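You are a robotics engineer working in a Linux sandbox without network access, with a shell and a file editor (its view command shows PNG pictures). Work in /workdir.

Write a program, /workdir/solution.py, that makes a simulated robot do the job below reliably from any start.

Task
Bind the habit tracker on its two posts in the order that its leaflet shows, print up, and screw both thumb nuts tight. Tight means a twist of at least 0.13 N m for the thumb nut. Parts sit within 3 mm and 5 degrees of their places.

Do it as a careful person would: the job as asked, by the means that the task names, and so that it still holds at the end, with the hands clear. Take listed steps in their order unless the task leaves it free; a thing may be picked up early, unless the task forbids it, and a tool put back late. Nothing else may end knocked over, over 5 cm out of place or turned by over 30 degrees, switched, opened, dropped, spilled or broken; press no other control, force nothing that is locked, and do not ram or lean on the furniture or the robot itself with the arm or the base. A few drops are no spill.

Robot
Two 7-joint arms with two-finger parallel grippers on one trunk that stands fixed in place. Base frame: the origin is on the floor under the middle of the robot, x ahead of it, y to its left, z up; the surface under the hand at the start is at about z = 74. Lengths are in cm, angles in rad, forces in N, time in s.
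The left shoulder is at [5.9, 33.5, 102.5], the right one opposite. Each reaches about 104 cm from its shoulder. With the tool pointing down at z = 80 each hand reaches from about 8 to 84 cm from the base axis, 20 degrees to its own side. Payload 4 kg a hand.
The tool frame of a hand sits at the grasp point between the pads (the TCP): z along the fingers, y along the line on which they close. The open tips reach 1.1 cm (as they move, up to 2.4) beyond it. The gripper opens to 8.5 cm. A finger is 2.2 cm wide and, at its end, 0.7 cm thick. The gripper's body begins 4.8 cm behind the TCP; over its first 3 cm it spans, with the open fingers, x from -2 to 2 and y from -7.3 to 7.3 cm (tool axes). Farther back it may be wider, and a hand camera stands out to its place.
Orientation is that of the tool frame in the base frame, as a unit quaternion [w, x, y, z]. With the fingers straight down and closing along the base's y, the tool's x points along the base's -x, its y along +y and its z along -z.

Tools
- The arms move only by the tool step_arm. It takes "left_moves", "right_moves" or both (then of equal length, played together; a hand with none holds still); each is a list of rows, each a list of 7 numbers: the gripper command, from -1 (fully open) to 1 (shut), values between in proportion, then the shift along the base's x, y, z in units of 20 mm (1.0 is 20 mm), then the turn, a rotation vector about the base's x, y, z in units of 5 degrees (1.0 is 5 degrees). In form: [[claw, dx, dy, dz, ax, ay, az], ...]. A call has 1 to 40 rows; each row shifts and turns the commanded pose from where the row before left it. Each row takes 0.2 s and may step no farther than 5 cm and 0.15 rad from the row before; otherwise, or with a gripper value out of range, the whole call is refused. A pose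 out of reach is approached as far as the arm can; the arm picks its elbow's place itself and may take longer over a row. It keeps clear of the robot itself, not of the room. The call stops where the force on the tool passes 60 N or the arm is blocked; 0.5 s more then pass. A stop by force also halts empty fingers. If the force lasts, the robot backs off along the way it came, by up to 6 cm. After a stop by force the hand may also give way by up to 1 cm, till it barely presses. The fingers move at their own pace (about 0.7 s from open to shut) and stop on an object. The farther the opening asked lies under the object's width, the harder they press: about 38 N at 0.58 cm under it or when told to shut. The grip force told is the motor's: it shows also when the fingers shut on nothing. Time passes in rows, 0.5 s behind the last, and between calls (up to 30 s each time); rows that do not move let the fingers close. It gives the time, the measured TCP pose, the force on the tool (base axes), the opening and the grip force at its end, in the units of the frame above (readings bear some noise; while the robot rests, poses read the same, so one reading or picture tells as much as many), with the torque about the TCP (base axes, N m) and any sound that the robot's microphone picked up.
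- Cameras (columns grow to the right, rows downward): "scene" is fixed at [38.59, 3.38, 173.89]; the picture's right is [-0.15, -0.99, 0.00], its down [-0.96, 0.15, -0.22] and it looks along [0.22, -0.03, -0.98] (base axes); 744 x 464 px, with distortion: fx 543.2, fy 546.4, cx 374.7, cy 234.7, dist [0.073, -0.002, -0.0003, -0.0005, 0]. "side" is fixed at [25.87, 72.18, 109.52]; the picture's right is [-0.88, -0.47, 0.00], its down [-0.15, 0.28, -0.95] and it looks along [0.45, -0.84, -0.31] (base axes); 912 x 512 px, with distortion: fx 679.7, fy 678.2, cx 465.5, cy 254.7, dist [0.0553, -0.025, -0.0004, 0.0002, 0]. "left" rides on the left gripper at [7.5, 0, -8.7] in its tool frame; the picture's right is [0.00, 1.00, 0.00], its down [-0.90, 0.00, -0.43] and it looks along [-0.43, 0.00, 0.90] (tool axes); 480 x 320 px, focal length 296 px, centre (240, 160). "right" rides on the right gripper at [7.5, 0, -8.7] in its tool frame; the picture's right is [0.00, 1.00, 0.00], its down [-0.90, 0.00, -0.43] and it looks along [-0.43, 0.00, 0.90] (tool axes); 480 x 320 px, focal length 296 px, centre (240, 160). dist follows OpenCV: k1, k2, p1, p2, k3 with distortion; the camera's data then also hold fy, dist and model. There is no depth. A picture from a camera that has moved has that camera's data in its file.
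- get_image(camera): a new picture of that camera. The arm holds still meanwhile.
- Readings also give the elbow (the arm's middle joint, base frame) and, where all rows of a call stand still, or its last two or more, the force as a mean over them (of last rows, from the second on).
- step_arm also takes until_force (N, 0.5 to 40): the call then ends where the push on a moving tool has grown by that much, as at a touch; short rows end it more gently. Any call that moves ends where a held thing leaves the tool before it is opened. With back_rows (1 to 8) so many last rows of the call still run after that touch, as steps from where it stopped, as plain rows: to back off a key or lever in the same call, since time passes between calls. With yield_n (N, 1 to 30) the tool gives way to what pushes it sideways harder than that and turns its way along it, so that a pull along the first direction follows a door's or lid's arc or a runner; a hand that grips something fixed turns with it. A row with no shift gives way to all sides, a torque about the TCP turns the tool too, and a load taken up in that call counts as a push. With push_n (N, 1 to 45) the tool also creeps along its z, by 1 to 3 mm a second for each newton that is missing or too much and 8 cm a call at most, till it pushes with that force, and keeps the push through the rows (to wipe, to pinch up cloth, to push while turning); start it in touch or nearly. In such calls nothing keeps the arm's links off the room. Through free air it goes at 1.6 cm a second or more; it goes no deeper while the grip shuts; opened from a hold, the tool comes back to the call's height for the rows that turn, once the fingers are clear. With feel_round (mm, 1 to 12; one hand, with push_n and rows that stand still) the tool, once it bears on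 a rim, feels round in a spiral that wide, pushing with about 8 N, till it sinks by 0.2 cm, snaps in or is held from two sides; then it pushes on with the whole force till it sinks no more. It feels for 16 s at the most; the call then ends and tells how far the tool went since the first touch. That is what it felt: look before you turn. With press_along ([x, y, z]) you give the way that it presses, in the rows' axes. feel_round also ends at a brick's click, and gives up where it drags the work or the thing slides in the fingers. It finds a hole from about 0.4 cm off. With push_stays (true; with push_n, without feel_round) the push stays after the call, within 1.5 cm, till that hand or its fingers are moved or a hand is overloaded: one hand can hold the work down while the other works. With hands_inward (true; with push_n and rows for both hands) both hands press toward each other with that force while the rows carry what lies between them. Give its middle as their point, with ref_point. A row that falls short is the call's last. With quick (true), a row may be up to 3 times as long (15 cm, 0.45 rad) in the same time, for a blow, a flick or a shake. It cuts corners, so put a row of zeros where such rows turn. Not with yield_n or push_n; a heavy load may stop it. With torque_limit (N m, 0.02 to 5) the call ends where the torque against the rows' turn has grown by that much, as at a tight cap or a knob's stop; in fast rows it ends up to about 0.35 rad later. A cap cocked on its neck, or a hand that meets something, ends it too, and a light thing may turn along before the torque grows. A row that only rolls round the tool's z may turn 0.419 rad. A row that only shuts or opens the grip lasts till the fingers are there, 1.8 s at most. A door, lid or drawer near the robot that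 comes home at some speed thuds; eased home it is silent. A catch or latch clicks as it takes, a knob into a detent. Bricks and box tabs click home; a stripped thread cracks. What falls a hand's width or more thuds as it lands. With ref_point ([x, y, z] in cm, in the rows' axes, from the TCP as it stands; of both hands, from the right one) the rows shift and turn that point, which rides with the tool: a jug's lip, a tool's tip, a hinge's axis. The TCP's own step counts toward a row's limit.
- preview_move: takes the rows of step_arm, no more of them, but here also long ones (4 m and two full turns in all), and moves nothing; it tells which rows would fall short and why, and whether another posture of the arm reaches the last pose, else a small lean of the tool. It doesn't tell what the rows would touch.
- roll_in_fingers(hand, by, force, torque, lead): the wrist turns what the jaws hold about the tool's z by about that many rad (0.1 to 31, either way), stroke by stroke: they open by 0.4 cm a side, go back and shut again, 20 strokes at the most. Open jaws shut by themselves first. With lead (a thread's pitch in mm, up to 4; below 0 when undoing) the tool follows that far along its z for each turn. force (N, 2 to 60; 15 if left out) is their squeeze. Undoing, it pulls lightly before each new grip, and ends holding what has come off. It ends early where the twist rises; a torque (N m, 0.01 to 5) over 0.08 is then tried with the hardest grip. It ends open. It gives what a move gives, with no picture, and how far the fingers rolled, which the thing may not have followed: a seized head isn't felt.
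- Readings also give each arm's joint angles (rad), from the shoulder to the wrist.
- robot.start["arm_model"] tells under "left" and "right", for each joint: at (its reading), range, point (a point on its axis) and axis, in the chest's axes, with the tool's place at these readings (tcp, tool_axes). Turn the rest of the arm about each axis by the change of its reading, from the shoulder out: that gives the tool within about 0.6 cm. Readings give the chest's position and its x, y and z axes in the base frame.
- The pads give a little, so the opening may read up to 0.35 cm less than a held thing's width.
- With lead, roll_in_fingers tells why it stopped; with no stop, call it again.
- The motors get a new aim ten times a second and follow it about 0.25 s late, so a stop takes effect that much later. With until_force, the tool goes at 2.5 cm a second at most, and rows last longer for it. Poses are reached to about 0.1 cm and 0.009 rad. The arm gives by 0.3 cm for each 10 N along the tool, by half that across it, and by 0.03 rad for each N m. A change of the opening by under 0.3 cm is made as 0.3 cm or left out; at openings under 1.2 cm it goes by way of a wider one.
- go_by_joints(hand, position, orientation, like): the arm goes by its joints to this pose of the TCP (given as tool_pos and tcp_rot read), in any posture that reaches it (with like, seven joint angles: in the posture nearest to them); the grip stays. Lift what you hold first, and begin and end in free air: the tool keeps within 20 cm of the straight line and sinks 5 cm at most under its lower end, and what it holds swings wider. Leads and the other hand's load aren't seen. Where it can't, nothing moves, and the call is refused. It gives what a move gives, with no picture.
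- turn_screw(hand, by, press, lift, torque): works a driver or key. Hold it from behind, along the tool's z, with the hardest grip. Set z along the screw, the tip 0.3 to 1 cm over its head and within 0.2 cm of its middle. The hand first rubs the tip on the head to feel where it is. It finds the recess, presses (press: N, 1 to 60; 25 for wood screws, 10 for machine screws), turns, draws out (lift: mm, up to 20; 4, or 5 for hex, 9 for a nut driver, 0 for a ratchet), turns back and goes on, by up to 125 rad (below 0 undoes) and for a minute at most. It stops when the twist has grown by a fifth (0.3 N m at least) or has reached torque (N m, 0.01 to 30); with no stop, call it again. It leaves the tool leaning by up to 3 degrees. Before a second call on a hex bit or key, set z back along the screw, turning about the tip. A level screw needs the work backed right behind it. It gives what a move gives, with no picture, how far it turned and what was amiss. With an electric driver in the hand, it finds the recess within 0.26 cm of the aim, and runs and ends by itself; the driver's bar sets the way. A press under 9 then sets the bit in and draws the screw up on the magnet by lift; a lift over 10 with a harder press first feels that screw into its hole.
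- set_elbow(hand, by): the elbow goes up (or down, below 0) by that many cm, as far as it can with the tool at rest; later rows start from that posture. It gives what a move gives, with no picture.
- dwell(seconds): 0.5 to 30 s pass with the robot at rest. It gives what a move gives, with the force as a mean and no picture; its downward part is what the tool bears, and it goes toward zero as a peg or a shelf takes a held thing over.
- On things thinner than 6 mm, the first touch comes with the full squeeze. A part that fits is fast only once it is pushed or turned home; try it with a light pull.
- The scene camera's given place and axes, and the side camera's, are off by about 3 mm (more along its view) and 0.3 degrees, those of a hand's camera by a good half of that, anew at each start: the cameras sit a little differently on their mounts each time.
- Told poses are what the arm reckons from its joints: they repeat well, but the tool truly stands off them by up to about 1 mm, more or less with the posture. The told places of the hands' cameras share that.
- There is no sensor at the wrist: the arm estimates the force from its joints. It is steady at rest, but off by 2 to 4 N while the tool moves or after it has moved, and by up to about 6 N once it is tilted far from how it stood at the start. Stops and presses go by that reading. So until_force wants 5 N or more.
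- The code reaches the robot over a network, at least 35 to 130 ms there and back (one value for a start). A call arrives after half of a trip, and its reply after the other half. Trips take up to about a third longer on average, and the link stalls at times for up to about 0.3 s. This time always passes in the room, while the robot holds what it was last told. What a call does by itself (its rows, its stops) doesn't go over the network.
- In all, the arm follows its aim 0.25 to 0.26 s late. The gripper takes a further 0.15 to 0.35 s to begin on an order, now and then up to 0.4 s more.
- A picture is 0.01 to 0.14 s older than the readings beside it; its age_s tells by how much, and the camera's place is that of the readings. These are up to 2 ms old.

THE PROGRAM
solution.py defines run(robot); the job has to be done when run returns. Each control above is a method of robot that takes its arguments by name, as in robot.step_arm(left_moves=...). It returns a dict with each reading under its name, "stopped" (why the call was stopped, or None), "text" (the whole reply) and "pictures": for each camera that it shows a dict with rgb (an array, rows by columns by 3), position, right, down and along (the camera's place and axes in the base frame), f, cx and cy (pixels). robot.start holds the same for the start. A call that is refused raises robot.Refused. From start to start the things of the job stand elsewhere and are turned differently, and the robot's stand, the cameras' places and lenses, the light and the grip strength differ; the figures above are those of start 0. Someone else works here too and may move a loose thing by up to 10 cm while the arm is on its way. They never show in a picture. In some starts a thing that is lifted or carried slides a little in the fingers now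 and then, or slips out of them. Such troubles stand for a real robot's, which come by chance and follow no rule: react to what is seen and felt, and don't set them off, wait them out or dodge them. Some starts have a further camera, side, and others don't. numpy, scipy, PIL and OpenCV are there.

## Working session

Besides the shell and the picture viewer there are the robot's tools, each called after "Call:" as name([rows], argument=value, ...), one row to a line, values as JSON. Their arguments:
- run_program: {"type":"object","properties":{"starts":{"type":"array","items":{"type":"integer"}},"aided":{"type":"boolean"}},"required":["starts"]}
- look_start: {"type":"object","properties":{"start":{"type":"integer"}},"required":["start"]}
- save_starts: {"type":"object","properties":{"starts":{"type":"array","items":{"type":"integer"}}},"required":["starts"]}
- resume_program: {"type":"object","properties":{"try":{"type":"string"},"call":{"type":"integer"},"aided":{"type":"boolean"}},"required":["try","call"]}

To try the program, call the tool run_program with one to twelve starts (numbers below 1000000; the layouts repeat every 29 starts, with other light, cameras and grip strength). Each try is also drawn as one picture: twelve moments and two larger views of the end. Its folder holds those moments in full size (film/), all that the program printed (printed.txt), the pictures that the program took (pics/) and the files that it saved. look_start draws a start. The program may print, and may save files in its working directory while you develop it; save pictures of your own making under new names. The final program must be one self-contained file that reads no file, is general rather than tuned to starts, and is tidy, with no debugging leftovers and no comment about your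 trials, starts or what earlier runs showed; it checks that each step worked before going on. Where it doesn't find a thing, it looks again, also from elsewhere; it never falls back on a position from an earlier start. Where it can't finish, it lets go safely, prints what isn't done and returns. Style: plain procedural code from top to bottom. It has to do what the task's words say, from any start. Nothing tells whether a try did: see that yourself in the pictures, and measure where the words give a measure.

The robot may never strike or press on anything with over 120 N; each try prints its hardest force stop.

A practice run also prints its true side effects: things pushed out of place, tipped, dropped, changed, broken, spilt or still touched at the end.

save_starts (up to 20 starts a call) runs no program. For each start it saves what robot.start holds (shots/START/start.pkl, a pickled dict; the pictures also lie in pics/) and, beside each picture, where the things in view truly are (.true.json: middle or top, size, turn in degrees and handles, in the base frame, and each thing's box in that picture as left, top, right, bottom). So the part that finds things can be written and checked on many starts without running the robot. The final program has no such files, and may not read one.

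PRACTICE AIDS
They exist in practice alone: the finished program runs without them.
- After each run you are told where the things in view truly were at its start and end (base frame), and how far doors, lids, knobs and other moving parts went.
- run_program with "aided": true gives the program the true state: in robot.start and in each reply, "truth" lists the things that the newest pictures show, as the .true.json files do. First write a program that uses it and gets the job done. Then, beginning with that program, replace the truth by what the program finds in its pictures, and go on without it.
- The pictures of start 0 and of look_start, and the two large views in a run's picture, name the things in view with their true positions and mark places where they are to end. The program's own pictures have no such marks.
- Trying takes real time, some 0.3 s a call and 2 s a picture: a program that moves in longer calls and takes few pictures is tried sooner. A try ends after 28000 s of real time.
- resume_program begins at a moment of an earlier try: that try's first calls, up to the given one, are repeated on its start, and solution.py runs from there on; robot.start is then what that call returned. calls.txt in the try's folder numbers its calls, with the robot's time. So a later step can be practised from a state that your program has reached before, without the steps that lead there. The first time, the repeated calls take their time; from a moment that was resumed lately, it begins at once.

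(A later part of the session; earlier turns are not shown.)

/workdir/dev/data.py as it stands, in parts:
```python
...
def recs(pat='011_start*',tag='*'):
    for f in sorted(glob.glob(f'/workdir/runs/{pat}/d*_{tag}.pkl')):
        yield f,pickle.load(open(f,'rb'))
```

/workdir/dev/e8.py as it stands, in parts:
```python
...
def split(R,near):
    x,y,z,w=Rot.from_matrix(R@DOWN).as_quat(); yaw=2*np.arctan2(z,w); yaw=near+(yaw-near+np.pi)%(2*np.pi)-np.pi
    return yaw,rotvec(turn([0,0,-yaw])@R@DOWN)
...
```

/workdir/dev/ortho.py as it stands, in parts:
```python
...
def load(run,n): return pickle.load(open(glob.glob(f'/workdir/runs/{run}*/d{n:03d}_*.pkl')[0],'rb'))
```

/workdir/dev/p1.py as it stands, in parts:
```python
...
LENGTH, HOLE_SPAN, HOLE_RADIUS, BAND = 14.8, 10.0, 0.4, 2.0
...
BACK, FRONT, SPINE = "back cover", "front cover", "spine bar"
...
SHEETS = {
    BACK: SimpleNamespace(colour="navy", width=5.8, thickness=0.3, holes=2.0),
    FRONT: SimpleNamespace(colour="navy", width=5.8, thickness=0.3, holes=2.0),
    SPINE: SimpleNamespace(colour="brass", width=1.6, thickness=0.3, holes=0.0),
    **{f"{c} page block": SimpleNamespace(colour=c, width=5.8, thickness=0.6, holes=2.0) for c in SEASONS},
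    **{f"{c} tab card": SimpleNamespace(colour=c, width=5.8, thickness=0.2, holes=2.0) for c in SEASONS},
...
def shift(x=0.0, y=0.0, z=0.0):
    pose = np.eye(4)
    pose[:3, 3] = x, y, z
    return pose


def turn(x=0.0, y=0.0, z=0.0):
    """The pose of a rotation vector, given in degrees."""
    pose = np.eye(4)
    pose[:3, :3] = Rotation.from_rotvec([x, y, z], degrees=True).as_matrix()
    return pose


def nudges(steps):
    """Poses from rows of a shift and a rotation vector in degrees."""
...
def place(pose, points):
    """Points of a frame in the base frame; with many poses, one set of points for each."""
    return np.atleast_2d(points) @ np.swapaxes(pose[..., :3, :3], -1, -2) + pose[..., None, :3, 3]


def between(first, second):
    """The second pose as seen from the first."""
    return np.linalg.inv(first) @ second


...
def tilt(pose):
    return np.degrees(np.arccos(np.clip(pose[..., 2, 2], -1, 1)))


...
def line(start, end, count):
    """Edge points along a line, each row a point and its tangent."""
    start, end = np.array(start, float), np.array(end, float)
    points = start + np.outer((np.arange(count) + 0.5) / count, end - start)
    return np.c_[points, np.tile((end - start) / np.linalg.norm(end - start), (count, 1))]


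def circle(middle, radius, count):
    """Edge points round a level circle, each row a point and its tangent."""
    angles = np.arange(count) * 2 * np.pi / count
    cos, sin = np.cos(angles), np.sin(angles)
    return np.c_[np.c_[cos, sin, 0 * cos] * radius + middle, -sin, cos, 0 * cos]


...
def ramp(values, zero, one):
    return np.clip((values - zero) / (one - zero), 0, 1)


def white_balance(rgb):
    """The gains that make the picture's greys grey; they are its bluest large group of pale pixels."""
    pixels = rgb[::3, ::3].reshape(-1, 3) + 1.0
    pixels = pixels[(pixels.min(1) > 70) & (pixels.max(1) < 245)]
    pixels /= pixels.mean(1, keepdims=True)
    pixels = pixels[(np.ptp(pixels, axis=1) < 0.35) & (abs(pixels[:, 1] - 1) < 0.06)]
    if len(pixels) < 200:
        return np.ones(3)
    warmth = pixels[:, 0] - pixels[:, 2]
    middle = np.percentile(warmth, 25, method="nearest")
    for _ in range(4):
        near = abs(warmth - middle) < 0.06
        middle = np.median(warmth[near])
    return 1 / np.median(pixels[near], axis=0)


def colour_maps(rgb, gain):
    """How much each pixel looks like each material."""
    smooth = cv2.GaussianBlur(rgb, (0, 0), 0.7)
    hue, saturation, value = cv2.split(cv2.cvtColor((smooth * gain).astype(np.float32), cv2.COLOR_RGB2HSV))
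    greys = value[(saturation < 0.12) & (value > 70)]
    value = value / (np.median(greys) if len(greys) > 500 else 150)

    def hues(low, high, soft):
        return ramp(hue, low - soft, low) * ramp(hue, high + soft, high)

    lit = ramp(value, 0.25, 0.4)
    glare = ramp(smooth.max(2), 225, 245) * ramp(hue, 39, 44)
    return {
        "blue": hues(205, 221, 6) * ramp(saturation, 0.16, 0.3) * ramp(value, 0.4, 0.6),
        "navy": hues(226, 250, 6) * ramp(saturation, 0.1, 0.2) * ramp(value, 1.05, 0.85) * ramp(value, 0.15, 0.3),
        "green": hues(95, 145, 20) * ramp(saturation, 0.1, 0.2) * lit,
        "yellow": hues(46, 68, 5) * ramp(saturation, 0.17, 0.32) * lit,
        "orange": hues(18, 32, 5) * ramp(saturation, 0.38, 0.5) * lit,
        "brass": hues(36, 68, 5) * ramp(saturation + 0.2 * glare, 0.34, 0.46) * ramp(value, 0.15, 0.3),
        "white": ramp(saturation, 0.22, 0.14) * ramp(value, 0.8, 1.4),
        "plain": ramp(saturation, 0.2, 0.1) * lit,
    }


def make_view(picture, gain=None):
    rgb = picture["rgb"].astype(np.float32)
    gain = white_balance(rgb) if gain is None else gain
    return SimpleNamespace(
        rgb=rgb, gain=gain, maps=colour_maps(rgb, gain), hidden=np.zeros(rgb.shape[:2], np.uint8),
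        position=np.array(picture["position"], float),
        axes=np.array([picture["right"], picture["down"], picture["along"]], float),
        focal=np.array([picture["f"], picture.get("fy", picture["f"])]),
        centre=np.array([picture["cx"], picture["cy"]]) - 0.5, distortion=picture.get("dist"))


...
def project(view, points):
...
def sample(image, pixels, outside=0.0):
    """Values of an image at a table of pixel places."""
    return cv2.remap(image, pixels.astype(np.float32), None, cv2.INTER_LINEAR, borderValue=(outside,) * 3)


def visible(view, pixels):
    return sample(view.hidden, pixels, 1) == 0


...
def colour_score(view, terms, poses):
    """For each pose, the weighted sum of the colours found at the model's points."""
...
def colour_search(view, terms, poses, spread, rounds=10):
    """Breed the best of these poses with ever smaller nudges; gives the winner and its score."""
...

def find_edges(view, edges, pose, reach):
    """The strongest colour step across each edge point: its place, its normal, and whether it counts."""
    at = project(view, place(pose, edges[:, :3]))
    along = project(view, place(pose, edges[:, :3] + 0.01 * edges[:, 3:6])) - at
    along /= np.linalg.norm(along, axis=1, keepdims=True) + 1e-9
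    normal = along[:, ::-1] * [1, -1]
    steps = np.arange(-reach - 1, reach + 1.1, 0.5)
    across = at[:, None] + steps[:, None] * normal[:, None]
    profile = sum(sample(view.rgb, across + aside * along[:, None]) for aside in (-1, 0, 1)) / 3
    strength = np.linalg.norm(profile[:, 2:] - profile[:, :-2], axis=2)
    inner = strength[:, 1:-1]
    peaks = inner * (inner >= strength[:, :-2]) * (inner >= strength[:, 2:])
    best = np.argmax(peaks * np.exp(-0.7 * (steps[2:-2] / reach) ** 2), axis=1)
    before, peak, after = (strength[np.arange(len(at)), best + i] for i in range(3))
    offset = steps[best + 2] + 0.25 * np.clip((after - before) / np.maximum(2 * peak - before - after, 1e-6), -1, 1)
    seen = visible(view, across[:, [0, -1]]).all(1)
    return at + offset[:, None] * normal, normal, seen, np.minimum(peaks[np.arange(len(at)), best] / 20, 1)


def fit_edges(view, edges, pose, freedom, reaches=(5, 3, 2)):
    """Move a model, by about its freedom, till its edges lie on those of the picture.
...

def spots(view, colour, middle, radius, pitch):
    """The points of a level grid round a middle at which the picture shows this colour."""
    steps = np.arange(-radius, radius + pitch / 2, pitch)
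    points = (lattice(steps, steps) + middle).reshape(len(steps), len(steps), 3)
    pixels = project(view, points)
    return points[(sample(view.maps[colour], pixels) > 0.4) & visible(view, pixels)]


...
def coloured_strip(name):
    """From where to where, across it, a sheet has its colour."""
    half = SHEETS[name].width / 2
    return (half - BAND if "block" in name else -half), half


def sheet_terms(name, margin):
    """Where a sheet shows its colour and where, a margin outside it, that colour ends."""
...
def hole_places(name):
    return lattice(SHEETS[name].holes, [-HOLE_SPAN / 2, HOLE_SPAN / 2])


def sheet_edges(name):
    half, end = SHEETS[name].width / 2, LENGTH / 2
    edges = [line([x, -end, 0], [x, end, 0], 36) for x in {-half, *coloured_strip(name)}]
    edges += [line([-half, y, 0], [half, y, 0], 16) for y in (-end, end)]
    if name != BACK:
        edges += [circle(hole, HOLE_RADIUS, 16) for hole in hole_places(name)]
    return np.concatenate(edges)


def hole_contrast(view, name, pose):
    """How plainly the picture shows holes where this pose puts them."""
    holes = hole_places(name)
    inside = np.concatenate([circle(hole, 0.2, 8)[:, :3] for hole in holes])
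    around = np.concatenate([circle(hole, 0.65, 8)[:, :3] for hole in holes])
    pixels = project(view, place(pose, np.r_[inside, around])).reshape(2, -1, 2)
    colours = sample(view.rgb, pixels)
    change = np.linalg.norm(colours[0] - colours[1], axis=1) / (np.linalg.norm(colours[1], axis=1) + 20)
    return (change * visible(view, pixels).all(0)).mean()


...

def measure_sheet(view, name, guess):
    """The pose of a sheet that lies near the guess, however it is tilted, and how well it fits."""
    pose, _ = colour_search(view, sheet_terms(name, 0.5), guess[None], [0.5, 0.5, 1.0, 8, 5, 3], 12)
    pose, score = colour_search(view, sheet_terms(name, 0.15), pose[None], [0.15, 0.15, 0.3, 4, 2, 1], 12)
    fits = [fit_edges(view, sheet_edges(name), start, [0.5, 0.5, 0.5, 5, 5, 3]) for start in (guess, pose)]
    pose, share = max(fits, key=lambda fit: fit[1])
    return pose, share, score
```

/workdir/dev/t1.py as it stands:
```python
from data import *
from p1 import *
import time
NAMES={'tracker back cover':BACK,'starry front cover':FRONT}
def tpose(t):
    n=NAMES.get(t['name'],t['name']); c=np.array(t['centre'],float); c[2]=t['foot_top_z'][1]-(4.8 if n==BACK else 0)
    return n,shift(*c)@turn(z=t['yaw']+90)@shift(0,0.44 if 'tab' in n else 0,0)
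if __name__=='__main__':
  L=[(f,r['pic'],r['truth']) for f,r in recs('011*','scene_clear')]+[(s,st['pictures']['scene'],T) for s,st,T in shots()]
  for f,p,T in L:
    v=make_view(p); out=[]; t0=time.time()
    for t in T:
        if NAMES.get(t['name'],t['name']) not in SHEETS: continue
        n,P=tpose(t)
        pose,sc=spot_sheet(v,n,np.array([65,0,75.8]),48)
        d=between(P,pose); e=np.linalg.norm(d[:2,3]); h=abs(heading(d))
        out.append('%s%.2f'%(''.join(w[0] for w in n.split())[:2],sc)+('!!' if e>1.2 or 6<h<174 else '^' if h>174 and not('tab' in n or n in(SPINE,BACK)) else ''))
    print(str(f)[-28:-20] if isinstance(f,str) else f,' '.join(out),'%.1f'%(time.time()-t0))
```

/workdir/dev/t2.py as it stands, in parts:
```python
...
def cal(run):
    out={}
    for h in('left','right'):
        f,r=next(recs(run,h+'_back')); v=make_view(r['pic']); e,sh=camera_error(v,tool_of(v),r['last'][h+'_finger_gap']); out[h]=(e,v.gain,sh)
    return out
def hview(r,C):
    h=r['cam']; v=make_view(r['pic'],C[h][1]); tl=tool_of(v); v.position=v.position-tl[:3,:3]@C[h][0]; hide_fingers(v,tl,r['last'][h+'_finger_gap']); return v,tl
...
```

```bash
cd /workdir/dev; python - <<'E'
s=open('p1.py').read()
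a=s.index('def measure_sheet')
s=s[:a]+'''def measure_sheet(view, name, guess, spread):
    """The pose of a sheet that lies within about this spread of the guess, and how well it fits (0 to 1)."""
    spread = np.array(spread, float)
    rough, _ = colour_search(view, sheet_terms(name, 0.5), guess[None], spread)
    close, _ = colour_search(view, sheet_terms(name, 0.15), rough[None], spread / 2.5)
    fits = []
    for start in (guess, rough, close):
        pose, share = fit_edges(view, sheet_edges(name), start, spread)
        coloured = colour_score(view, sheet_terms(name, 0.5)[:1], pose[None])[0] > 0.35
        fits.append((pose, share * coloured))
    return max(fits, key=lambda fit: fit[1])
'''
open('p1.py','w').write(s)
E
cat > t3.py <<'E'
from t2 import *
import sys
rng=np.random.default_rng(1)
HELD=[0.15,0.7,0.3,6,3,1]; LYING=[0.6,0.6,0.8,6,4,4]
for tag,spread,pert in (('far',LYING,[.8,.8,.5,0,0,3]),('after',LYING,[.1,.1,.1,0,0,1]),('lift',HELD,[.03,.5,.2,4,1,.3]),('over',HELD,[.03,.5,.2,4,1,.3]),('near',HELD,[.03,.2,.1,2,1,.3])):
  R=[]; t0=time.time()
  for s in(1,2,9,12,25,26):
    run='011_start%d'%s; C=cal(run); off={}
    for h in C:
        f,r=list(recs(run,h+'_back'))[1]; v,tl=hview(r,C); n,P=tpose([t for t in r['truth'] if t['name']==r['name']][0])
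        p,sh=fit_edges(v,sheet_edges(n),P,[.5,.5,.5,0,0,3]); off[h]=p@np.linalg.inv(P)
    for f,r in recs(run,tag):
        v,tl=hview(r,C); n,P=tpose([t for t in r['truth'] if t['name']==r['name']][0]); P=off[r['cam']]@P
        p,sh=measure_sheet(v,n,P@nudges(rng.normal(size=6)*pert)[0],spread); d=between(P,p)
        e=place(p,hole_places(n))-place(P,hole_places(n)); R.append(np.r_[e.ravel(),tilt(d),sh])
        hc=hole_contrast(v,n,p),hole_contrast(v,n,p@turn(z=180))
        if abs(e[:,:2]).max()>(.25 if tag=='far' else .14) or abs(e[:,2]).max()>.3 or sh<.7 or (tag=='far' and n!=SPINE and hc[0]<3*hc[1]): print('  ',f[18:],n,e.ravel().round(2),round(tilt(d),1),round(sh,2),np.round(hc,2))
  R=np.array(R); print(tag,len(R),R.mean(0).round(2),R.std(0).round(2),'%.2f s'%((time.time()-t0)/len(R)))
E
python t3.py
```

```text
   start1/d029_right_far.pkl orange tab card [ 0.29 -1.03 -0.81 -0.3  -1.28  1.36] 12.9 0.46 [0.06 0.09]
   start2/d015_right_far.pkl blue tab card [ 0.07  0.68 -0.03  0.03  0.68 -0.01] 0.3 0.0 [0.27 0.07]
   start2/d022_left_far.pkl orange page block [ 0.12  0.25  0.    0.11  0.25 -0.2 ] 1.3 0.94 [0.83 0.02]
   start2/d029_right_far.pkl orange tab card [ 0.04 -1.02 -0.43  0.14 -1.46  2.49] 17.0 0.51 [0.13 0.04]
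   start2/d043_right_far.pkl yellow tab card [-0.51  0.16  2.29 -0.54  0.16  2.23] 0.3 0.76 [0.35 0.19]
   start2/d064_right_far.pkl front cover [1.45 0.03 0.08 1.02 0.02 0.46] 3.2 0.0 [0.24 0.11]
   start25/d071_right_far.pkl spine bar [-0.01 -0.15 -0.17 -0.05 -0.16 -0.33] 1.2 1.0 [0.57 0.57]
   start26/d071_right_far.pkl spine bar [ 0.04 -0.16 -0.19 -0.   -0.16 -0.35] 1.5 1.0 [0.57 0.57]
far 60 [ 0.06 -0.07  0.    0.02 -0.08  0.04  1.15  0.92] [0.21 0.22 0.33 0.17 0.28 0.48 2.65 0.2 ] 0.15 s
   start2/d021_right_after.pkl blue tab card [-0.    0.03  0.02 -0.02  0.03 -0.02] 1.0 0.0 [0.45 0.1 ]
   start2/d035_right_after.pkl orange tab card [ 0.05 -0.09 -0.07  0.04 -0.09 -0.01] 0.4 0.0 [0.35 0.08]
   start2/d070_right_after.pkl front cover [-0.02 -0.04 -0.05 -0.06 -0.04 -0.  ] 0.4 0.0 [0.79 0.05]
   start25/d063_right_after.pkl green tab card [-0.03  0.02  0.12 -0.03  0.02  0.32] 1.2 0.81 [0.42 0.08]
   start26/d074_right_after.pkl spine bar [ 0.08 -0.16 -0.18 -0.03 -0.17 -0.28] 0.9 1.0 [0.54 0.54]
after 60 [ 0.01 -0.01 -0.03 -0.01 -0.02 -0.06  0.65  0.89] [0.04 0.06 0.07 0.04 0.06 0.11 0.41 0.21] 0.16 s
   start1/d010_left_lift.pkl blue page block [-0.04  0.96 -0.1  -0.04  0.96 -0.14] 1.3 0.73 [0.01 0.04]
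   start1/d017_right_lift.pkl blue tab card [ 0.02 -0.09 -0.64  0.06 -0.1  -0.2 ] 3.8 0.66 [0.23 0.11]
   start1/d031_right_lift.pkl orange tab card [ 0.19 -0.76 -0.35  0.13 -0.76 -0.32] 7.1 0.57 [0.1  0.02]
   start1/d045_right_lift.pkl yellow tab card [ 0.29 -0.41 -0.87  0.25 -0.41 -0.85] 8.5 0.63 [0.11 0.02]
   start1/d052_left_lift.pkl green page block [-0.03 -0.75 -0.18 -0.04 -0.75 -0.2 ] 1.3 0.71 [0.08 0.03]
   start1/d066_right_lift.pkl front cover [ 0.12 -0.14 -0.66 -0.07 -0.16 -0.1 ] 3.3 0.57 [0.37 0.08]
   start1/d073_right_lift.pkl spine bar [-0.06 -0.1  -0.77 -0.08 -0.11 -0.22] 3.3 0.79 [0.17 0.17]
   start2/d010_left_lift.pkl blue page block [ 0.12  0.72 -0.14  0.13  0.72 -0.23] 1.5 0.74 [0.02 0.03]
   start2/d017_right_lift.pkl blue tab card [ 0.2   0.3  -0.44  0.05  0.28  0.05] 13.8 0.0 [0.11 0.07]
   start2/d024_left_lift.pkl orange page block [ 0.07  0.52 -0.14  0.09  0.52 -0.37] 3.4 0.56 [0.13 0.01]
   start2/d038_left_lift.pkl yellow page block [ 0.2   0.01 -0.09  0.22  0.01 -0.15] 1.5 0.99 [0.15 0.02]
   start2/d052_left_lift.pkl green page block [ 0.1   0.16 -0.13  0.09  0.16 -0.16] 1.7 1.0 [0.07 0.01]
   start2/d066_right_lift.pkl front cover [-0.03 -0.09 -0.08 -0.08 -0.09 -0.05] 0.2 0.0 [0.83 0.04]
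   start9/d010_left_lift.pkl blue page block [-0.03  0.59 -0.05 -0.01  0.59 -0.11] 1.3 0.76 [0.01 0.03]
   start9/d024_left_lift.pkl orange page block [-0.05  0.65 -0.09 -0.    0.65 -0.13] 1.4 0.75 [0.03 0.02]
   start9/d031_right_lift.pkl orange tab card [-0.01 -0.09 -0.56  0.06 -0.1  -0.13] 3.1 0.66 [0.17 0.1 ]
   start9/d038_left_lift.pkl yellow page block [-0.01  0.23 -0.64 -0.1   0.14  0.73] 11.1 0.51 [0.16 0.02]
   start9/d045_right_lift.pkl yellow tab card [-0.04 -0.06 -0.61  0.02 -0.08 -0.16] 3.7 0.67 [0.19 0.07]
   start9/d073_right_lift.pkl spine bar [-0.08 -0.05 -0.7  -0.1  -0.06 -0.25] 2.7 0.78 [0.18 0.18]
   start12/d010_left_lift.pkl blue page block [ 0.02  0.2  -0.12  0.06  0.2  -0.17] 2.0 0.71 [0.13 0.02]
   start12/d024_left_lift.pkl orange page block [ 0.03 -0.67 -0.03  0.05 -0.67 -0.09] 1.9 0.69 [0.04 0.02]
   start12/d038_left_lift.pkl yellow page block [ 0.    0.98 -0.14  0.03  0.98 -0.17] 2.1 0.74 [0.04 0.02]
   start25/d010_left_lift.pkl blue page block [-0.06  0.81  0.72  0.18  0.18 -2.77] 22.0 0.39 [0.04 0.21]
   start25/d017_right_lift.pkl blue tab card [-0.04 -0.16 -0.58  0.05 -0.17 -0.17] 3.6 0.65 [0.24 0.11]
   start25/d024_left_lift.pkl orange page block [ 0.02 -0.67 -0.28  0.   -0.67 -0.32] 1.5 0.73 [0.04 0.04]
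   start25/d031_right_lift.pkl orange tab card [-0.02 -0.09 -0.61  0.08 -0.1  -0.19] 3.2 0.62 [0.18 0.1 ]
   start25/d038_left_lift.pkl yellow page block [-0.04  0.22 -0.22 -0.08  0.22 -0.24] 1.6 0.73 [0.15 0.02]
   start25/d045_right_lift.pkl yellow tab card [ 0.08  0.13 -0.1   0.06  0.13 -0.11] 0.4 0.61 [0.21 0.06]
   start25/d052_left_lift.pkl green page block [-0.01 -0.01 -0.3  -0.04 -0.01 -0.32] 1.2 0.99 [0.08 0.03]
   start25/d059_right_lift.pkl green tab card [ 0.47 -0.84 -1.25  0.45 -0.84 -1.28] 0.7 0.62 [0.08 0.03]
   start25/d066_right_lift.pkl front cover [ 0.15  0.15 -0.2   0.12  0.15 -0.22] 13.6 0.58 [0.83 0.16]
   start25/d073_right_lift.pkl spine bar [-0.07 -0.15 -0.93 -0.05 -0.18 -0.22] 4.1 0.5 [0.16 0.16]
   start26/d017_right_lift.pkl blue tab card [ 0.26 -0.11 -0.65  0.01 -0.12 -0.14] 13.3 0.58 [0.23 0.04]
   start26/d031_right_lift.pkl orange tab card [ 0.15  0.06 -0.11  0.05  0.06 -0.12] 0.2 0.98 [0.31 0.09]
   start26/d045_right_lift.pkl yellow tab card [ 0.08 -0.12 -0.68  0.09 -0.13 -0.23] 3.0 0.62 [0.19 0.07]
   start26/d052_left_lift.pkl green page block [-0.08  0.63 -0.12 -0.06  0.63 -0.2 ] 1.9 0.77 [0.01 0.02]
   start26/d059_right_lift.pkl green tab card [ 0.2  -0.03 -0.11  0.15 -0.03 -0.13] 0.1 0.98 [0.31 0.08]
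   start26/d066_right_lift.pkl front cover [-0.14 -0.19  0.08 -0.15 -0.2   0.36] 7.6 0.6 [0.34 0.04]
   start26/d073_right_lift.pkl spine bar [ 0.11 -0.16 -0.17 -0.02 -0.17 -0.29] 1.4 1.0 [0.4 0.4]
lift 60 [ 0.04  0.01 -0.25  0.03 -0.   -0.2   2.94  0.78] [0.11 0.36 0.31 0.1  0.35 0.41 4.11 0.23] 0.17 s
   start1/d011_left_over.pkl blue page block [ 0.06 -0.42 -0.14  0.06 -0.42 -0.17] 1.9 0.67 [0.1  0.06]
   start1/d018_right_over.pkl blue tab card [ 0.16 -0.49 -0.42  0.09 -0.49 -0.28] 10.7 0.59 [0.2  0.02]
   start1/d039_left_over.pkl yellow page block [ 0.07 -0.59 -0.17  0.04 -0.59 -0.19] 1.5 0.71 [0.03 0.06]
   start1/d046_right_over.pkl yellow tab card [ 0.2   0.1  -0.9  -0.15  0.04  0.17] 9.4 0.53 [0.13 0.06]
   start2/d011_left_over.pkl blue page block [ 0.02 -0.55 -0.1   0.03 -0.55 -0.17] 1.9 0.63 [0.03 0.04]
   start2/d018_right_over.pkl blue tab card [-0.09 -0.    0.32 -0.13 -0.    0.36] 9.0 0.0 [0.18 0.22]
   start2/d025_left_over.pkl orange page block [ 0.06 -0.73  0.04  0.1  -0.74 -0.2 ] 3.5 0.56 [0.08 0.03]
   start2/d032_right_over.pkl orange tab card [ 0.07 -0.99 -0.29  0.06 -0.99 -0.24] 6.3 0.53 [0.04 0.03]
   start2/d039_left_over.pkl yellow page block [-0.02  1.08 -0.14 -0.01  1.08 -0.21] 1.7 0.71 [0.04 0.03]
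   start2/d046_right_over.pkl yellow tab card [ 0.21  0.29 -0.07  0.16  0.29 -0.04] 24.8 0.69 [0.13 0.01]
   start2/d067_right_over.pkl front cover [-0.   -0.05 -0.09 -0.05 -0.05 -0.06] 0.2 0.0 [0.73 0.05]
   start2/d074_right_over.pkl spine bar [-0.01  0.47  0.38 -0.09  0.45 -0.16] 6.4 0.74 [0.35 0.35]
   start9/d011_left_over.pkl blue page block [-0.03 -0.4  -0.09 -0.01 -0.4  -0.12] 1.6 0.73 [0.07 0.05]
   start9/d046_right_over.pkl yellow tab card [ 0.18 -0.55 -0.3   0.12 -0.55 -0.25] 16.8 0.6 [0.13 0.01]
   start9/d053_left_over.pkl green page block [-0.03 -0.75 -0.13 -0.01 -0.75 -0.18] 1.5 0.73 [0.05 0.05]
   start12/d025_left_over.pkl orange page block [-0.06 -0.01  0.91  0.09 -0.1  -0.41] 7.8 0.41 [0.2  0.03]
   start12/d039_left_over.pkl yellow page block [-0.04 -1.13 -0.13 -0.01 -1.13 -0.15] 1.7 0.62 [0.03 0.02]
   start12/d053_left_over.pkl green page block [-0.01  0.65 -0.15 -0.06  0.65 -0.21] 1.8 0.75 [0.03 0.03]
   start25/d025_left_over.pkl orange page block [ 0.05 -0.74 -0.32  0.04 -0.74 -0.34] 1.9 0.7 [0.04 0.05]
   start25/d039_left_over.pkl yellow page block [-0.    0.66 -0.26 -0.04  0.66 -0.28] 1.4 0.74 [0.01 0.04]
   start25/d067_right_over.pkl front cover [ 0.01  0.41  0.05 -0.02  0.41  0.04] 2.6 0.7 [0.6  0.03]
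   start25/d074_right_over.pkl spine bar [-0.07 -0.06 -0.71 -0.06 -0.08 -0.21] 3.3 0.78 [0.4 0.4]
   start26/d018_right_over.pkl blue tab card [-0.21  0.02 -0.49 -0.13  0.    0.09] 4.8 0.59 [0.17 0.15]
   start26/d025_left_over.pkl orange page block [ 0.02 -0.44 -0.09  0.06 -0.44 -0.13] 2.0 0.63 [0.08 0.04]
   start26/d039_left_over.pkl yellow page block [-0.   -0.65 -0.1   0.02 -0.65 -0.14] 1.6 0.73 [0.05 0.04]
   start26/d046_right_over.pkl yellow tab card [ 0.01  0.71 -0.09 -0.12  0.72 -0.08] 0.0 0.65 [0.06 0.06]
   start26/d067_right_over.pkl front cover [-0.14  0.58  0.3  -0.22  0.58  0.28] 10.4 0.63 [0.58 0.04]
over 59 [ 0.01 -0.07 -0.12 -0.01 -0.07 -0.12  3.14  0.77] [0.07 0.4  0.23 0.07 0.39 0.13 4.42 0.21] 0.16 s
   start1/d012_left_near.pkl blue page block [ 0.05 -0.38 -0.2   0.04 -0.38 -0.23] 1.9 0.68 [0.09 0.05]
   start1/d019_right_near.pkl blue tab card [-0.18  0.01 -0.6  -0.1  -0.01 -0.02] 3.4 0.64 [0.18 0.14]
   start1/d033_right_near.pkl orange tab card [ 0.05  0.08 -0.19  0.    0.08 -0.19] 1.4 0.69 [0.27 0.09]
   start1/d054_left_near.pkl green page block [ 0.04  0.17 -0.19  0.03  0.17 -0.24] 1.4 0.75 [0.15 0.04]
   start2/d019_right_near.pkl blue tab card [-0.04  0.18 -0.12  0.02  0.17  0.21] 2.1 0.0 [0.27 0.11]
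   start2/d068_right_near.pkl front cover [ 0.01  0.32 -0.05 -0.04  0.32 -0.02] 0.4 0.0 [0.61 0.08]
   start9/d012_left_near.pkl blue page block [ 0.07 -0.21 -0.17  0.1  -0.21 -0.18] 1.9 0.67 [0.32 0.05]
   start25/d047_right_near.pkl yellow tab card [ 0.19  0.45 -0.23  0.17  0.45 -0.24] 10.9 0.65 [0.1  0.02]
   start25/d054_left_near.pkl green page block [ 0.06 -0.37 -0.27  0.03 -0.37 -0.3 ] 1.6 0.73 [0.09 0.04]
   start25/d075_right_near.pkl spine bar [ 0.02 -0.17 -0.07 -0.01 -0.17 -0.15] 0.9 0.99 [0.48 0.48]
   start26/d019_right_near.pkl blue tab card [-0.    0.14  0.04 -0.09  0.14  0.02] 2.5 0.85 [0.37 0.11]
   start26/d026_left_near.pkl orange page block [-0.02 -0.14 -0.14  0.   -0.14 -0.19] 1.8 0.72 [0.21 0.03]
   start26/d047_right_near.pkl yellow tab card [ 0.16 -0.22 -0.36  0.04 -0.22 -0.3 ] 5.3 0.71 [0.33 0.03]
   start26/d054_left_near.pkl green page block [-0.06  0.62 -0.1  -0.04  0.62 -0.2 ] 1.6 0.76 [0.04 0.03]
   start26/d061_right_near.pkl green tab card [-0.06  0.47  0.26 -0.12  0.47  0.24] 7.6 0.75 [0.31 0.18]
   start26/d068_right_near.pkl front cover [ 0.15  0.14 -0.3   0.07  0.14 -0.3 ] 14.1 0.62 [0.69 0.1 ]
near 59 [ 0.01  0.02 -0.12 -0.01  0.02 -0.13  2.2   0.85] [0.06 0.16 0.13 0.06 0.16 0.12 2.5  0.2 ] 0.16 s
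```

```bash
cd /workdir/dev; python - <<'E'
from t2 import *
ims=[]
for run,n,col in(('011_start1',29,'orange'),('011_start2',15,'blue'),('011_start2',43,'yellow')):
    C=cal(run); f,r=next(recs(run,'*%03d*'%n)) if 0 else [(f,r) for f,r in recs(run) if '/d%03d'%n in f][0]
    v,tl=hview(r,C); print(C['right'][1], v.rgb[120,280], cv2.cvtColor((v.rgb[120:121,280:281]*v.gain).astype(np.float32),cv2.COLOR_RGB2HSV))
    m=np.where(v.hidden,0.3,v.maps[col]); im=v.rgb[...,::-1].copy(); im[v.hidden>0]+=(0,0,60)
    ims.append(np.vstack([im,np.dstack([m*255]*3)]))
cv2.imwrite('m.png',np.hstack(ims))
E
```

```text
[1.018 0.989 0.994] [255. 202. 117.] [[[ 34.905   0.552 259.662]]]
[1.007 1.025 0.97 ] [158. 202. 225.] [[[191.308   0.271 218.182]]]
[1.007 1.025 0.97 ] [255. 255. 112.] [[[ 61.842   0.584 261.355]]][ WARN:0@1.283] global loadsave.cpp:1063 imwrite_ Unsupported depth image for selected encoder is fallbacked to CV_8U.
```

View /workdir/dev/m.png

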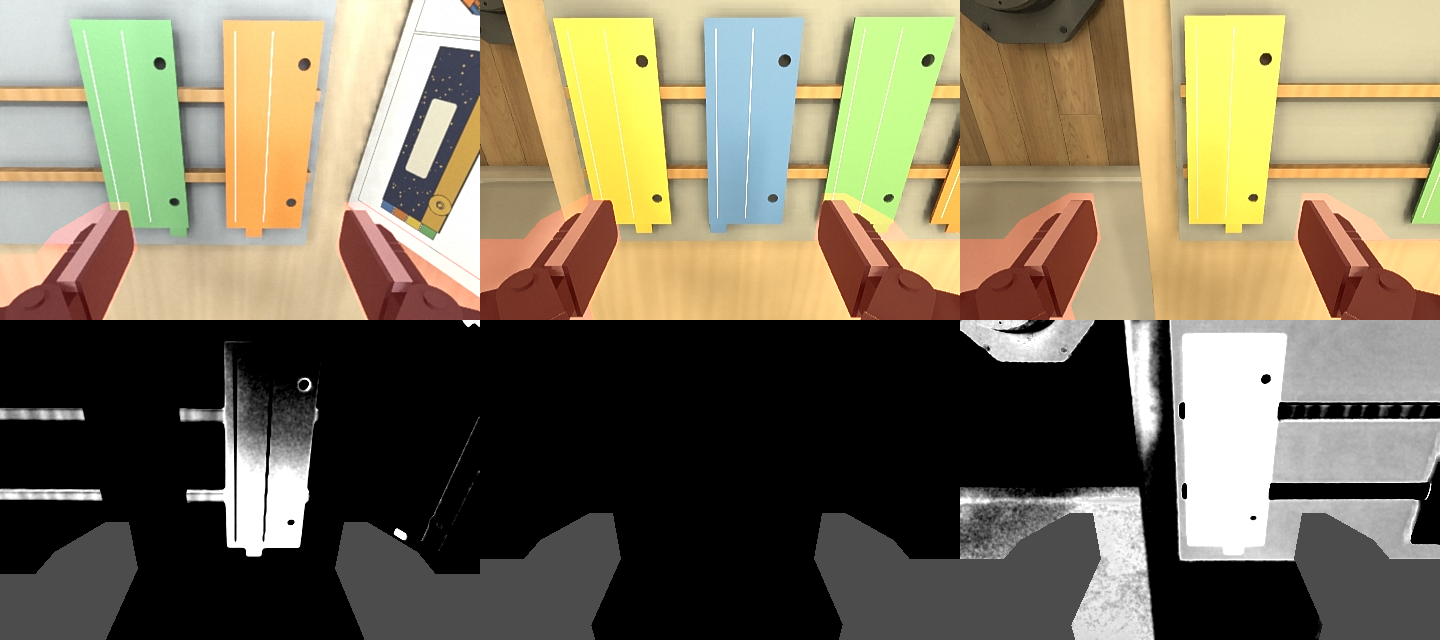

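```bash
cd /workdir/dev; python - <<'E'
s=open('p1.py').read()
a=s.index('def white_balance'); b=s.index('def make_view')
s=s[:a]+'''def white_balance(rgb):
    """The gains that make the picture's greys grey; they are its bluest large group of light, pale pixels."""
    pixels = rgb[::3, ::3].reshape(-1, 3) + 1.0
    light = pixels.mean(1)
    pixels = pixels[(light > 0.6 * np.percentile(light, 75)) & (pixels.max(1) < 250)]
    pixels /= pixels.mean(1, keepdims=True)
    pixels = pixels[(np.ptp(pixels, axis=1) < 0.45) & (abs(pixels[:, 1] - 1.02) < 0.08)]
    if len(pixels) < 200:
        return np.ones(3)
    warmth = pixels[:, 0] - pixels[:, 2]
    middle = np.percentile(warmth, 25, method="nearest")
    for _ in range(4):
        near = abs(warmth - middle) < 0.06
        middle = np.median(warmth[near])
    return 1 / np.median(pixels[near], axis=0)


def colour_maps(rgb, gain):
    """How much each pixel looks like each material. A channel at its limit bends the hue, which is allowed for."""
    smooth = cv2.GaussianBlur(rgb, (0, 0), 0.7)
    burnt = ramp(smooth, 238, 253)
    balanced = smooth * (gain + burnt * (gain.max() - gain))
    hue, saturation, value = cv2.split(cv2.cvtColor(balanced.astype(np.float32), cv2.COLOR_RGB2HSV))
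    greys = value[(saturation < 0.12) & (value > 70)]
    value = value / (np.median(greys) if len(greys) > 500 else 150)

    def hues(low, high, soft):
        return ramp(hue - low, -soft, 0) * ramp(hue - high, soft, 0)

    lit = ramp(value, 0.25, 0.4)
    red, blue = burnt[..., 0], burnt[..., 2]
    maps = {
        "blue": hues(203 - 18 * blue, 221, 6) * ramp(saturation, 0.14, 0.27) * ramp(value, 0.4, 0.6),
        "navy": hues(226, 250, 6) * ramp(saturation, 0.1, 0.2) * ramp(value, 1.1, 0.9) * ramp(value, 0.15, 0.3),
        "green": hues(95, 145, 20) * ramp(saturation, 0.1, 0.2) * lit,
        "yellow": hues(46, 68, 5) * ramp(saturation, 0.17, 0.32) * lit,
        "orange": hues(18, 32 + 11 * red, 5) * ramp(saturation, 0.36, 0.48) * lit,
        "brass": hues(36, 68, 5) * ramp(saturation + 0.15 * red * ramp(hue, 42, 48), 0.34, 0.46) * ramp(value, 0.15, 0.3),
        "white": ramp(saturation, 0.22, 0.14) * ramp(value, 0.8, 1.4),
        "plain": ramp(saturation, 0.2, 0.1) * lit,
    }
    return {colour: image.astype(np.float32) for colour, image in maps.items()}


'''+s[b:]
a=s.index('def find_edges'); b=s.index('def spots')
s=s[:a]+'''def find_edges(view, edges, pose, reach, patch):
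    """The strongest step across each edge point: its place, its normal, whether it is in sight, its weight.

    With a patch, only steps out of that patch count, which has to lie to the left of the tangents.
    """
    at = project(view, place(pose, edges[:, :3]))
    along = project(view, place(pose, edges[:, :3] + 0.01 * edges[:, 3:])) - at
    along /= np.linalg.norm(along, axis=1, keepdims=True) + 1e-9
    normal = along[:, ::-1] * [-1, 1]
    steps = np.arange(-reach - 1, reach + 1.1, 0.5)
    across = at[:, None] + steps[:, None] * normal[:, None]
    if patch is None:
        profile = sum(sample(view.rgb, across + aside * along[:, None]) for aside in (-1, 0, 1)) / 3
        strength = np.linalg.norm(profile[:, 2:] - profile[:, :-2], axis=2) / 20
    else:
        profile = sample(patch, across)
        strength = np.maximum(profile[:, :-2] - profile[:, 2:], 0) / 0.15
    clear = visible(view, across - 2 * normal[:, None]) & visible(view, across + 2 * normal[:, None])
    inner = strength[:, 1:-1]
    peaks = inner * (inner >= strength[:, :-2]) * (inner >= strength[:, 2:]) * clear[:, 2:-2]
    best = np.argmax(peaks * np.exp(-0.7 * (steps[2:-2] / reach) ** 2), axis=1)
    rows = np.arange(len(at))
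    before, peak, after = (strength[rows, best + i] for i in range(3))
    offset = steps[best + 2] + 0.25 * np.clip((after - before) / np.maximum(2 * peak - before - after, 1e-6), -1, 1)
    return at + offset[:, None] * normal, normal, clear[:, len(steps) // 2], np.minimum(peaks[rows, best], 1)


def fit_edges(view, edges, pose, freedom, reaches=(5, 3, 2), patch=None):
    """Move a model, by about its freedom, till its edges lie on those of the picture.

    Gives the pose and the share of the visible edge points that were met.
    """
    step, freedom = np.zeros(6), np.array(freedom, float)
    for reach in reaches:
        found, normal, seen, weight = find_edges(view, edges, pose @ nudges(step * freedom)[0], reach, patch)

        def misses(trial):
            return ((project(view, place(pose @ nudges(trial * freedom)[0], edges[:, :3])) - found) * normal).sum(1)

        step = least_squares(lambda trial: np.r_[misses(trial) * weight, 0.15 * reach * trial], step,
                             loss="cauchy", f_scale=reach / 5, max_nfev=25).x
    met = seen & (weight > 0.3) & (abs(misses(step)) < 1)
    return pose @ nudges(step * freedom)[0], met.sum() / max(seen.sum(), len(edges) / 3)


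def patch_of(view, colour):
    """A colour's map with fine print wiped out and its borders softened."""
    closed = cv2.morphologyEx(view.maps[colour], cv2.MORPH_CLOSE, np.ones((5, 5), np.uint8))
    return cv2.GaussianBlur(closed, (0, 0), 1.5)


'''+s[b:]
a=s.index('def sheet_edges'); b=s.index('def hole_contrast')
s=s[:a]+'''def outline(low, high):
    """Edge points counter-clockwise round a strip of a sheet's length."""
    corners = [[high, -LENGTH / 2, 0], [high, LENGTH / 2, 0], [low, LENGTH / 2, 0], [low, -LENGTH / 2, 0]]
    return np.concatenate([line(corners[i], corners[(i + 1) % 4], 16 if i % 2 else 36) for i in range(4)])


def sheet_edges(name):
    half = SHEETS[name].width / 2
    edges = [outline(-half, half)]
    if "block" in name:
        edges.append(line([half - BAND, -LENGTH / 2, 0], [half - BAND, LENGTH / 2, 0], 36))
    if name != BACK:
        edges += [circle(hole, HOLE_RADIUS, 20) for hole in hole_places(name)]
    return np.concatenate(edges)


'''+s[b:]
a=s.index('def measure_sheet')
s=s[:a]+'''def measure_sheet(view, name, guess, spread):
    """The pose of a sheet that lies within about this spread of the guess, and how well it fits (0 to 1)."""
    patch, edges = patch_of(view, SHEETS[name].colour), sheet_edges(name)
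    rough = [fit_edges(view, outline(*coloured_strip(name)), guess, spread, reaches, patch)[0]
             for reaches in ((36, 20, 10, 5), (14, 7))]
    pose, share = max((fit_edges(view, edges, start, spread) for start in [guess, *rough]), key=lambda fit: fit[1])
    if share < 0.85:
        starts = [pose @ shift(y=slide) for slide in np.arange(-1.5, 1.6, 0.2)]
        pose, share = max([(pose, share)] + [fit_edges(view, edges, start, spread) for start in starts],
                          key=lambda fit: fit[1])
    coloured = colour_score(view, sheet_terms(name, 0.5)[:1], pose[None])[0] > 0.3
    return pose, share * coloured
'''
open('p1.py','w').write(s)
s=open('t3.py').read()
s=s.replace("if abs(e[:,:2]).max()>(.25 if tag=='far' else .14) or abs(e[:,2]).max()>.3 or sh<.7","if abs(e[:,:2]).max()>(.3 if tag=='far' else .2) or abs(e[:,2]).max()>.4 or sh<.75").replace("print('  ',f[18:]","bad.append(1); len(bad)<9 and print('  ',f[18:]").replace("R=[];","R=[]; bad=[];").replace("print(tag,len(R),","print(tag,len(R),'bad',len(bad),")
open('t3.py','w').write(s)
E
python t3.py
```

```text
far 60 bad 0 [ 0.05 -0.05 -0.02  0.02 -0.05 -0.07  0.63  0.97] [0.08 0.1  0.09 0.07 0.1  0.09 0.43 0.04] 0.12 s
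after 60 bad 0 [ 0.01 -0.02 -0.03 -0.01 -0.02 -0.05  0.61  0.94] [0.04 0.06 0.07 0.04 0.06 0.11 0.39 0.04] 0.12 s
   start1/d073_right_lift.pkl spine bar [-0.04 -0.11 -0.42 -0.08 -0.11 -0.21] 1.7 0.83 [0.32 0.32]
   start2/d024_left_lift.pkl orange page block [ 0.09  0.23 -0.24  0.08  0.23 -0.32] 1.4 1.0 [0.16 0.02]
   start2/d038_left_lift.pkl yellow page block [ 0.2   0.   -0.09  0.22  0.   -0.15] 1.6 0.99 [0.15 0.02]
   start12/d073_right_lift.pkl spine bar [ 0.16  0.1  -1.84  0.01 -0.06 -0.07] 10.5 0.56 [0.17 0.17]
   start26/d059_right_lift.pkl green tab card [ 0.21 -0.03 -0.11  0.15 -0.03 -0.13] 0.1 0.98 [0.31 0.08]
lift 60 bad 5 [ 0.04 -0.03 -0.16  0.02 -0.03 -0.13  0.95  0.97] [0.08 0.09 0.23 0.07 0.08 0.08 1.38 0.07] 0.13 s
over 59 bad 0 [ 0.   -0.02 -0.12 -0.02 -0.02 -0.13  0.85  0.97] [0.04 0.05 0.07 0.05 0.05 0.07 0.64 0.03] 0.14 s
near 59 bad 0 [ 0.01 -0.01 -0.11 -0.01 -0.01 -0.13  0.88  0.97] [0.04 0.06 0.06 0.05 0.06 0.08 0.65 0.03] 0.11 s
```

```bash
cd /workdir/dev; ls ../runs/008_start0 ../runs/009_start0 ../runs/005_start0 | tr '\n' ' '; python - <<'E'
from t2 import *
ims=[]
def crop(v,P,w=40):
    u=project(v,np.array([P]))[0]; X,Y=np.meshgrid(np.linspace(-w,w,240),np.linspace(-w,w,240))
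    return cv2.remap(v.rgb,(X+u[0]).astype(np.float32),(Y+u[1]).astype(np.float32),cv2.INTER_CUBIC)[...,::-1].clip(0,255).astype(np.uint8)
nuts=[]
for s in(1,2,9,12):
    run='011_start%d'%s; C=cal(run)
    f,r=list(recs(run,'right_after'))[-1]; v,tl=hview(r,C); B=tpose([t for t in r['truth'] if 'back' in t['name']][0])[1]
    for y in(-5,5): ims.append(crop(v,place(B,[2,y,4.5])[0],25))
for s in(1,2,9,12,25,26):
    run='011_start%d'%s; C=cal(run)
    for f,r in recs(run):
        if r['cam']=='scene': continue
        v,tl=hview(r,C)
        for t in r['truth']:
            if 'nut' in t['name']:
                u=project(v,np.array([t['centre']]))[0]
                if 35<u[0]<445 and 35<u[1]<285 and not v.hidden[int(u[1]),int(u[0])] and f[-8:-4] in('_far','back','_mid','fter'): nuts.append(crop(v,t['centre'],32))
print(len(nuts)); ims+=nuts[::max(1,len(nuts)//16)][:16]
cv2.imwrite('m.png',np.vstack([np.hstack(ims[i:i+8]) for i in range(0,len(ims),8)]))
E
```

```text
../runs/005_start0: calls.txt d001_right_tab.pkl d002_right_tab.pkl d003_right_tab.pkl d004_right_tab.pkl d005_right_post.pkl d006_right_post.pkl d007_right_post.pkl d008_right_spine.pkl d009_right_front.pkl d010_left_a.pkl d011_left_b.pkl d012_left_b.pkl d013_left_post.pkl d014_left_post.pkl d015_left_post.pkl d016_scene_clear.pkl film film.png pics printed.txt solution.py  ../runs/008_start0: calls.txt d001_right_look.pkl d002_right_look.pkl d003_right_down.pkl d004_right_grip.pkl d005_right_over.pkl d006_side_.pkl d007_right_touch.pkl d008_side_.pkl d009_right_felt.pkl d010_side_.pkl d011_right_rolled.pkl d012_side_.pkl d013_right_rolled.pkl d014_side_.pkl d015_right_rolled.pkl d016_side_.pkl d017_right_rolled.pkl d018_side_.pkl film film.png log.txt pics printed.txt solution.py  ../runs/009_start0: calls.txt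 d001_right_grip.pkl d002_right_over.pkl d003_right_touch.pkl d004_right_rolled.pkl d005_right_rolled.pkl d006_right_rolled.pkl d007_right_rolled.pkl d008_right_rolled.pkl d009_right_rolled.pkl d010_right_rolled.pkl d011_right_rolled.pkl d012_right_rolled.pkl d013_right_rolled.pkl d014_right_rolled.pkl film film.png log.txt pics printed.txt solution.py 73
```

View /workdir/dev/m.png

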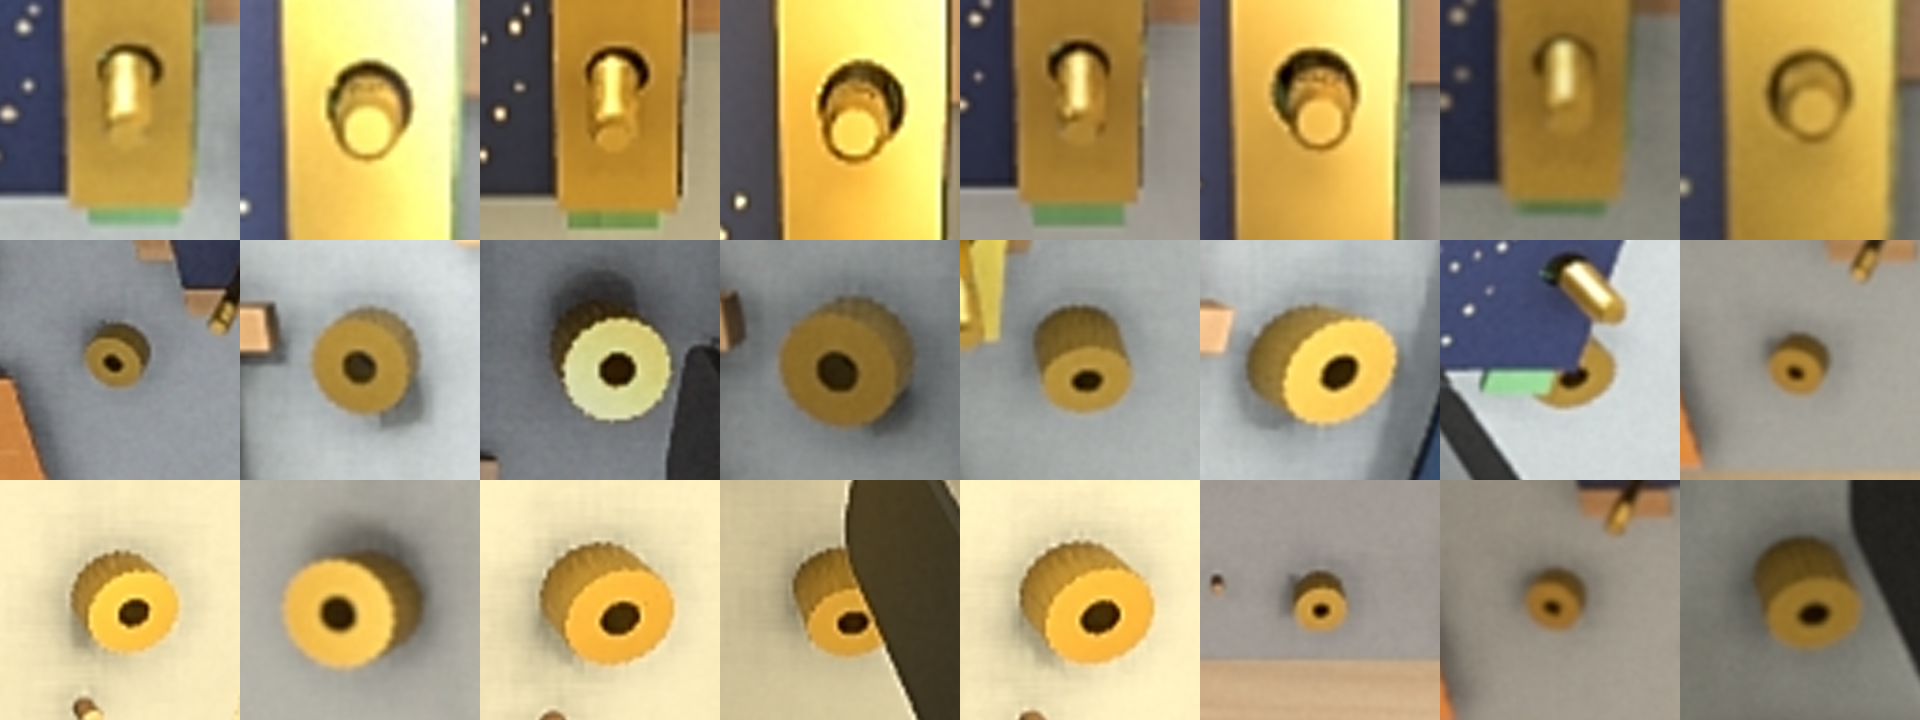

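```bash
cd /workdir/dev; cat > lf.py <<'E'
from t2 import *
L=pickle.load(open('leaf.pkl','rb')); ims=[]
for s in(1,2,9,12,25,26):
    run='011_start%d'%s; C=cal(run); f,r=next(recs(run,'left_leaf')); v,tl=hview(r,C); t=L[s]
    F=shift(*t['centre'][:2],74)@turn(z=t['yaw']+90)@shift(-9.65+0.4,0,0.2)@turn(y=-62)
    c=[[0,21,0],[0,-21,0],[29.7,-21,0],[29.7,21,0]]
    E=np.concatenate([line(c[i],c[(i+1)%4],30) for i in range(4)])
    p,sh=fit_edges(v,E,F,[1,1,1,2,3,2],(6,4,3,2)); print(s,sh,between(shift(*t['centre'][:2],74)@turn(z=t['yaw']+90),p)[:3,3],tilt(p))
    U,V=np.meshgrid(np.arange(22,-22,-.04),np.arange(31,-1,-.04))
    im=sample(v.rgb,project(v,place(p,np.stack([V,U,0*U],-1).reshape(-1,3))).reshape(*U.shape,2))*v.gain; ims.append(im/np.percentile(im,80)*220)
im=np.mean(ims,0)[...,::-1].clip(0,255).astype(np.uint8).copy()
for k in range(-20,21,2): cv2.line(im,(550-k*25,0),(550-k*25,800),(0,0,255) if k%10==0 else (255,150,255),1); cv2.putText(im,str(k),(550-k*25,12),0,.4,(0,0,0))
for k in range(0,31,2): cv2.line(im,(0,775-k*25),(1100,775-k*25),(0,0,255) if k%10==0 else (255,150,255),1); cv2.putText(im,str(k),(0,775-k*25),0,.4,(0,0,0))
cv2.imwrite('m.png',im)
E
python lf.py
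```

```text
1 0.875 [-9.427  0.087  0.362] 60.58745432779451
2 0.85 [-9.75   0.104  0.796] 60.126073363107636
9 0.7844827586206896 [-9.572  0.113  0.55 ] 59.979747579245306
12 0.7692307692307693 [-9.603 -0.107  0.591] 60.013110024102005
25 0.7948717948717948 [-9.767 -0.058  0.626] 59.9603003969233
26 0.7758620689655172 [-9.467 -0.182  0.5  ] 60.00101994908472
```

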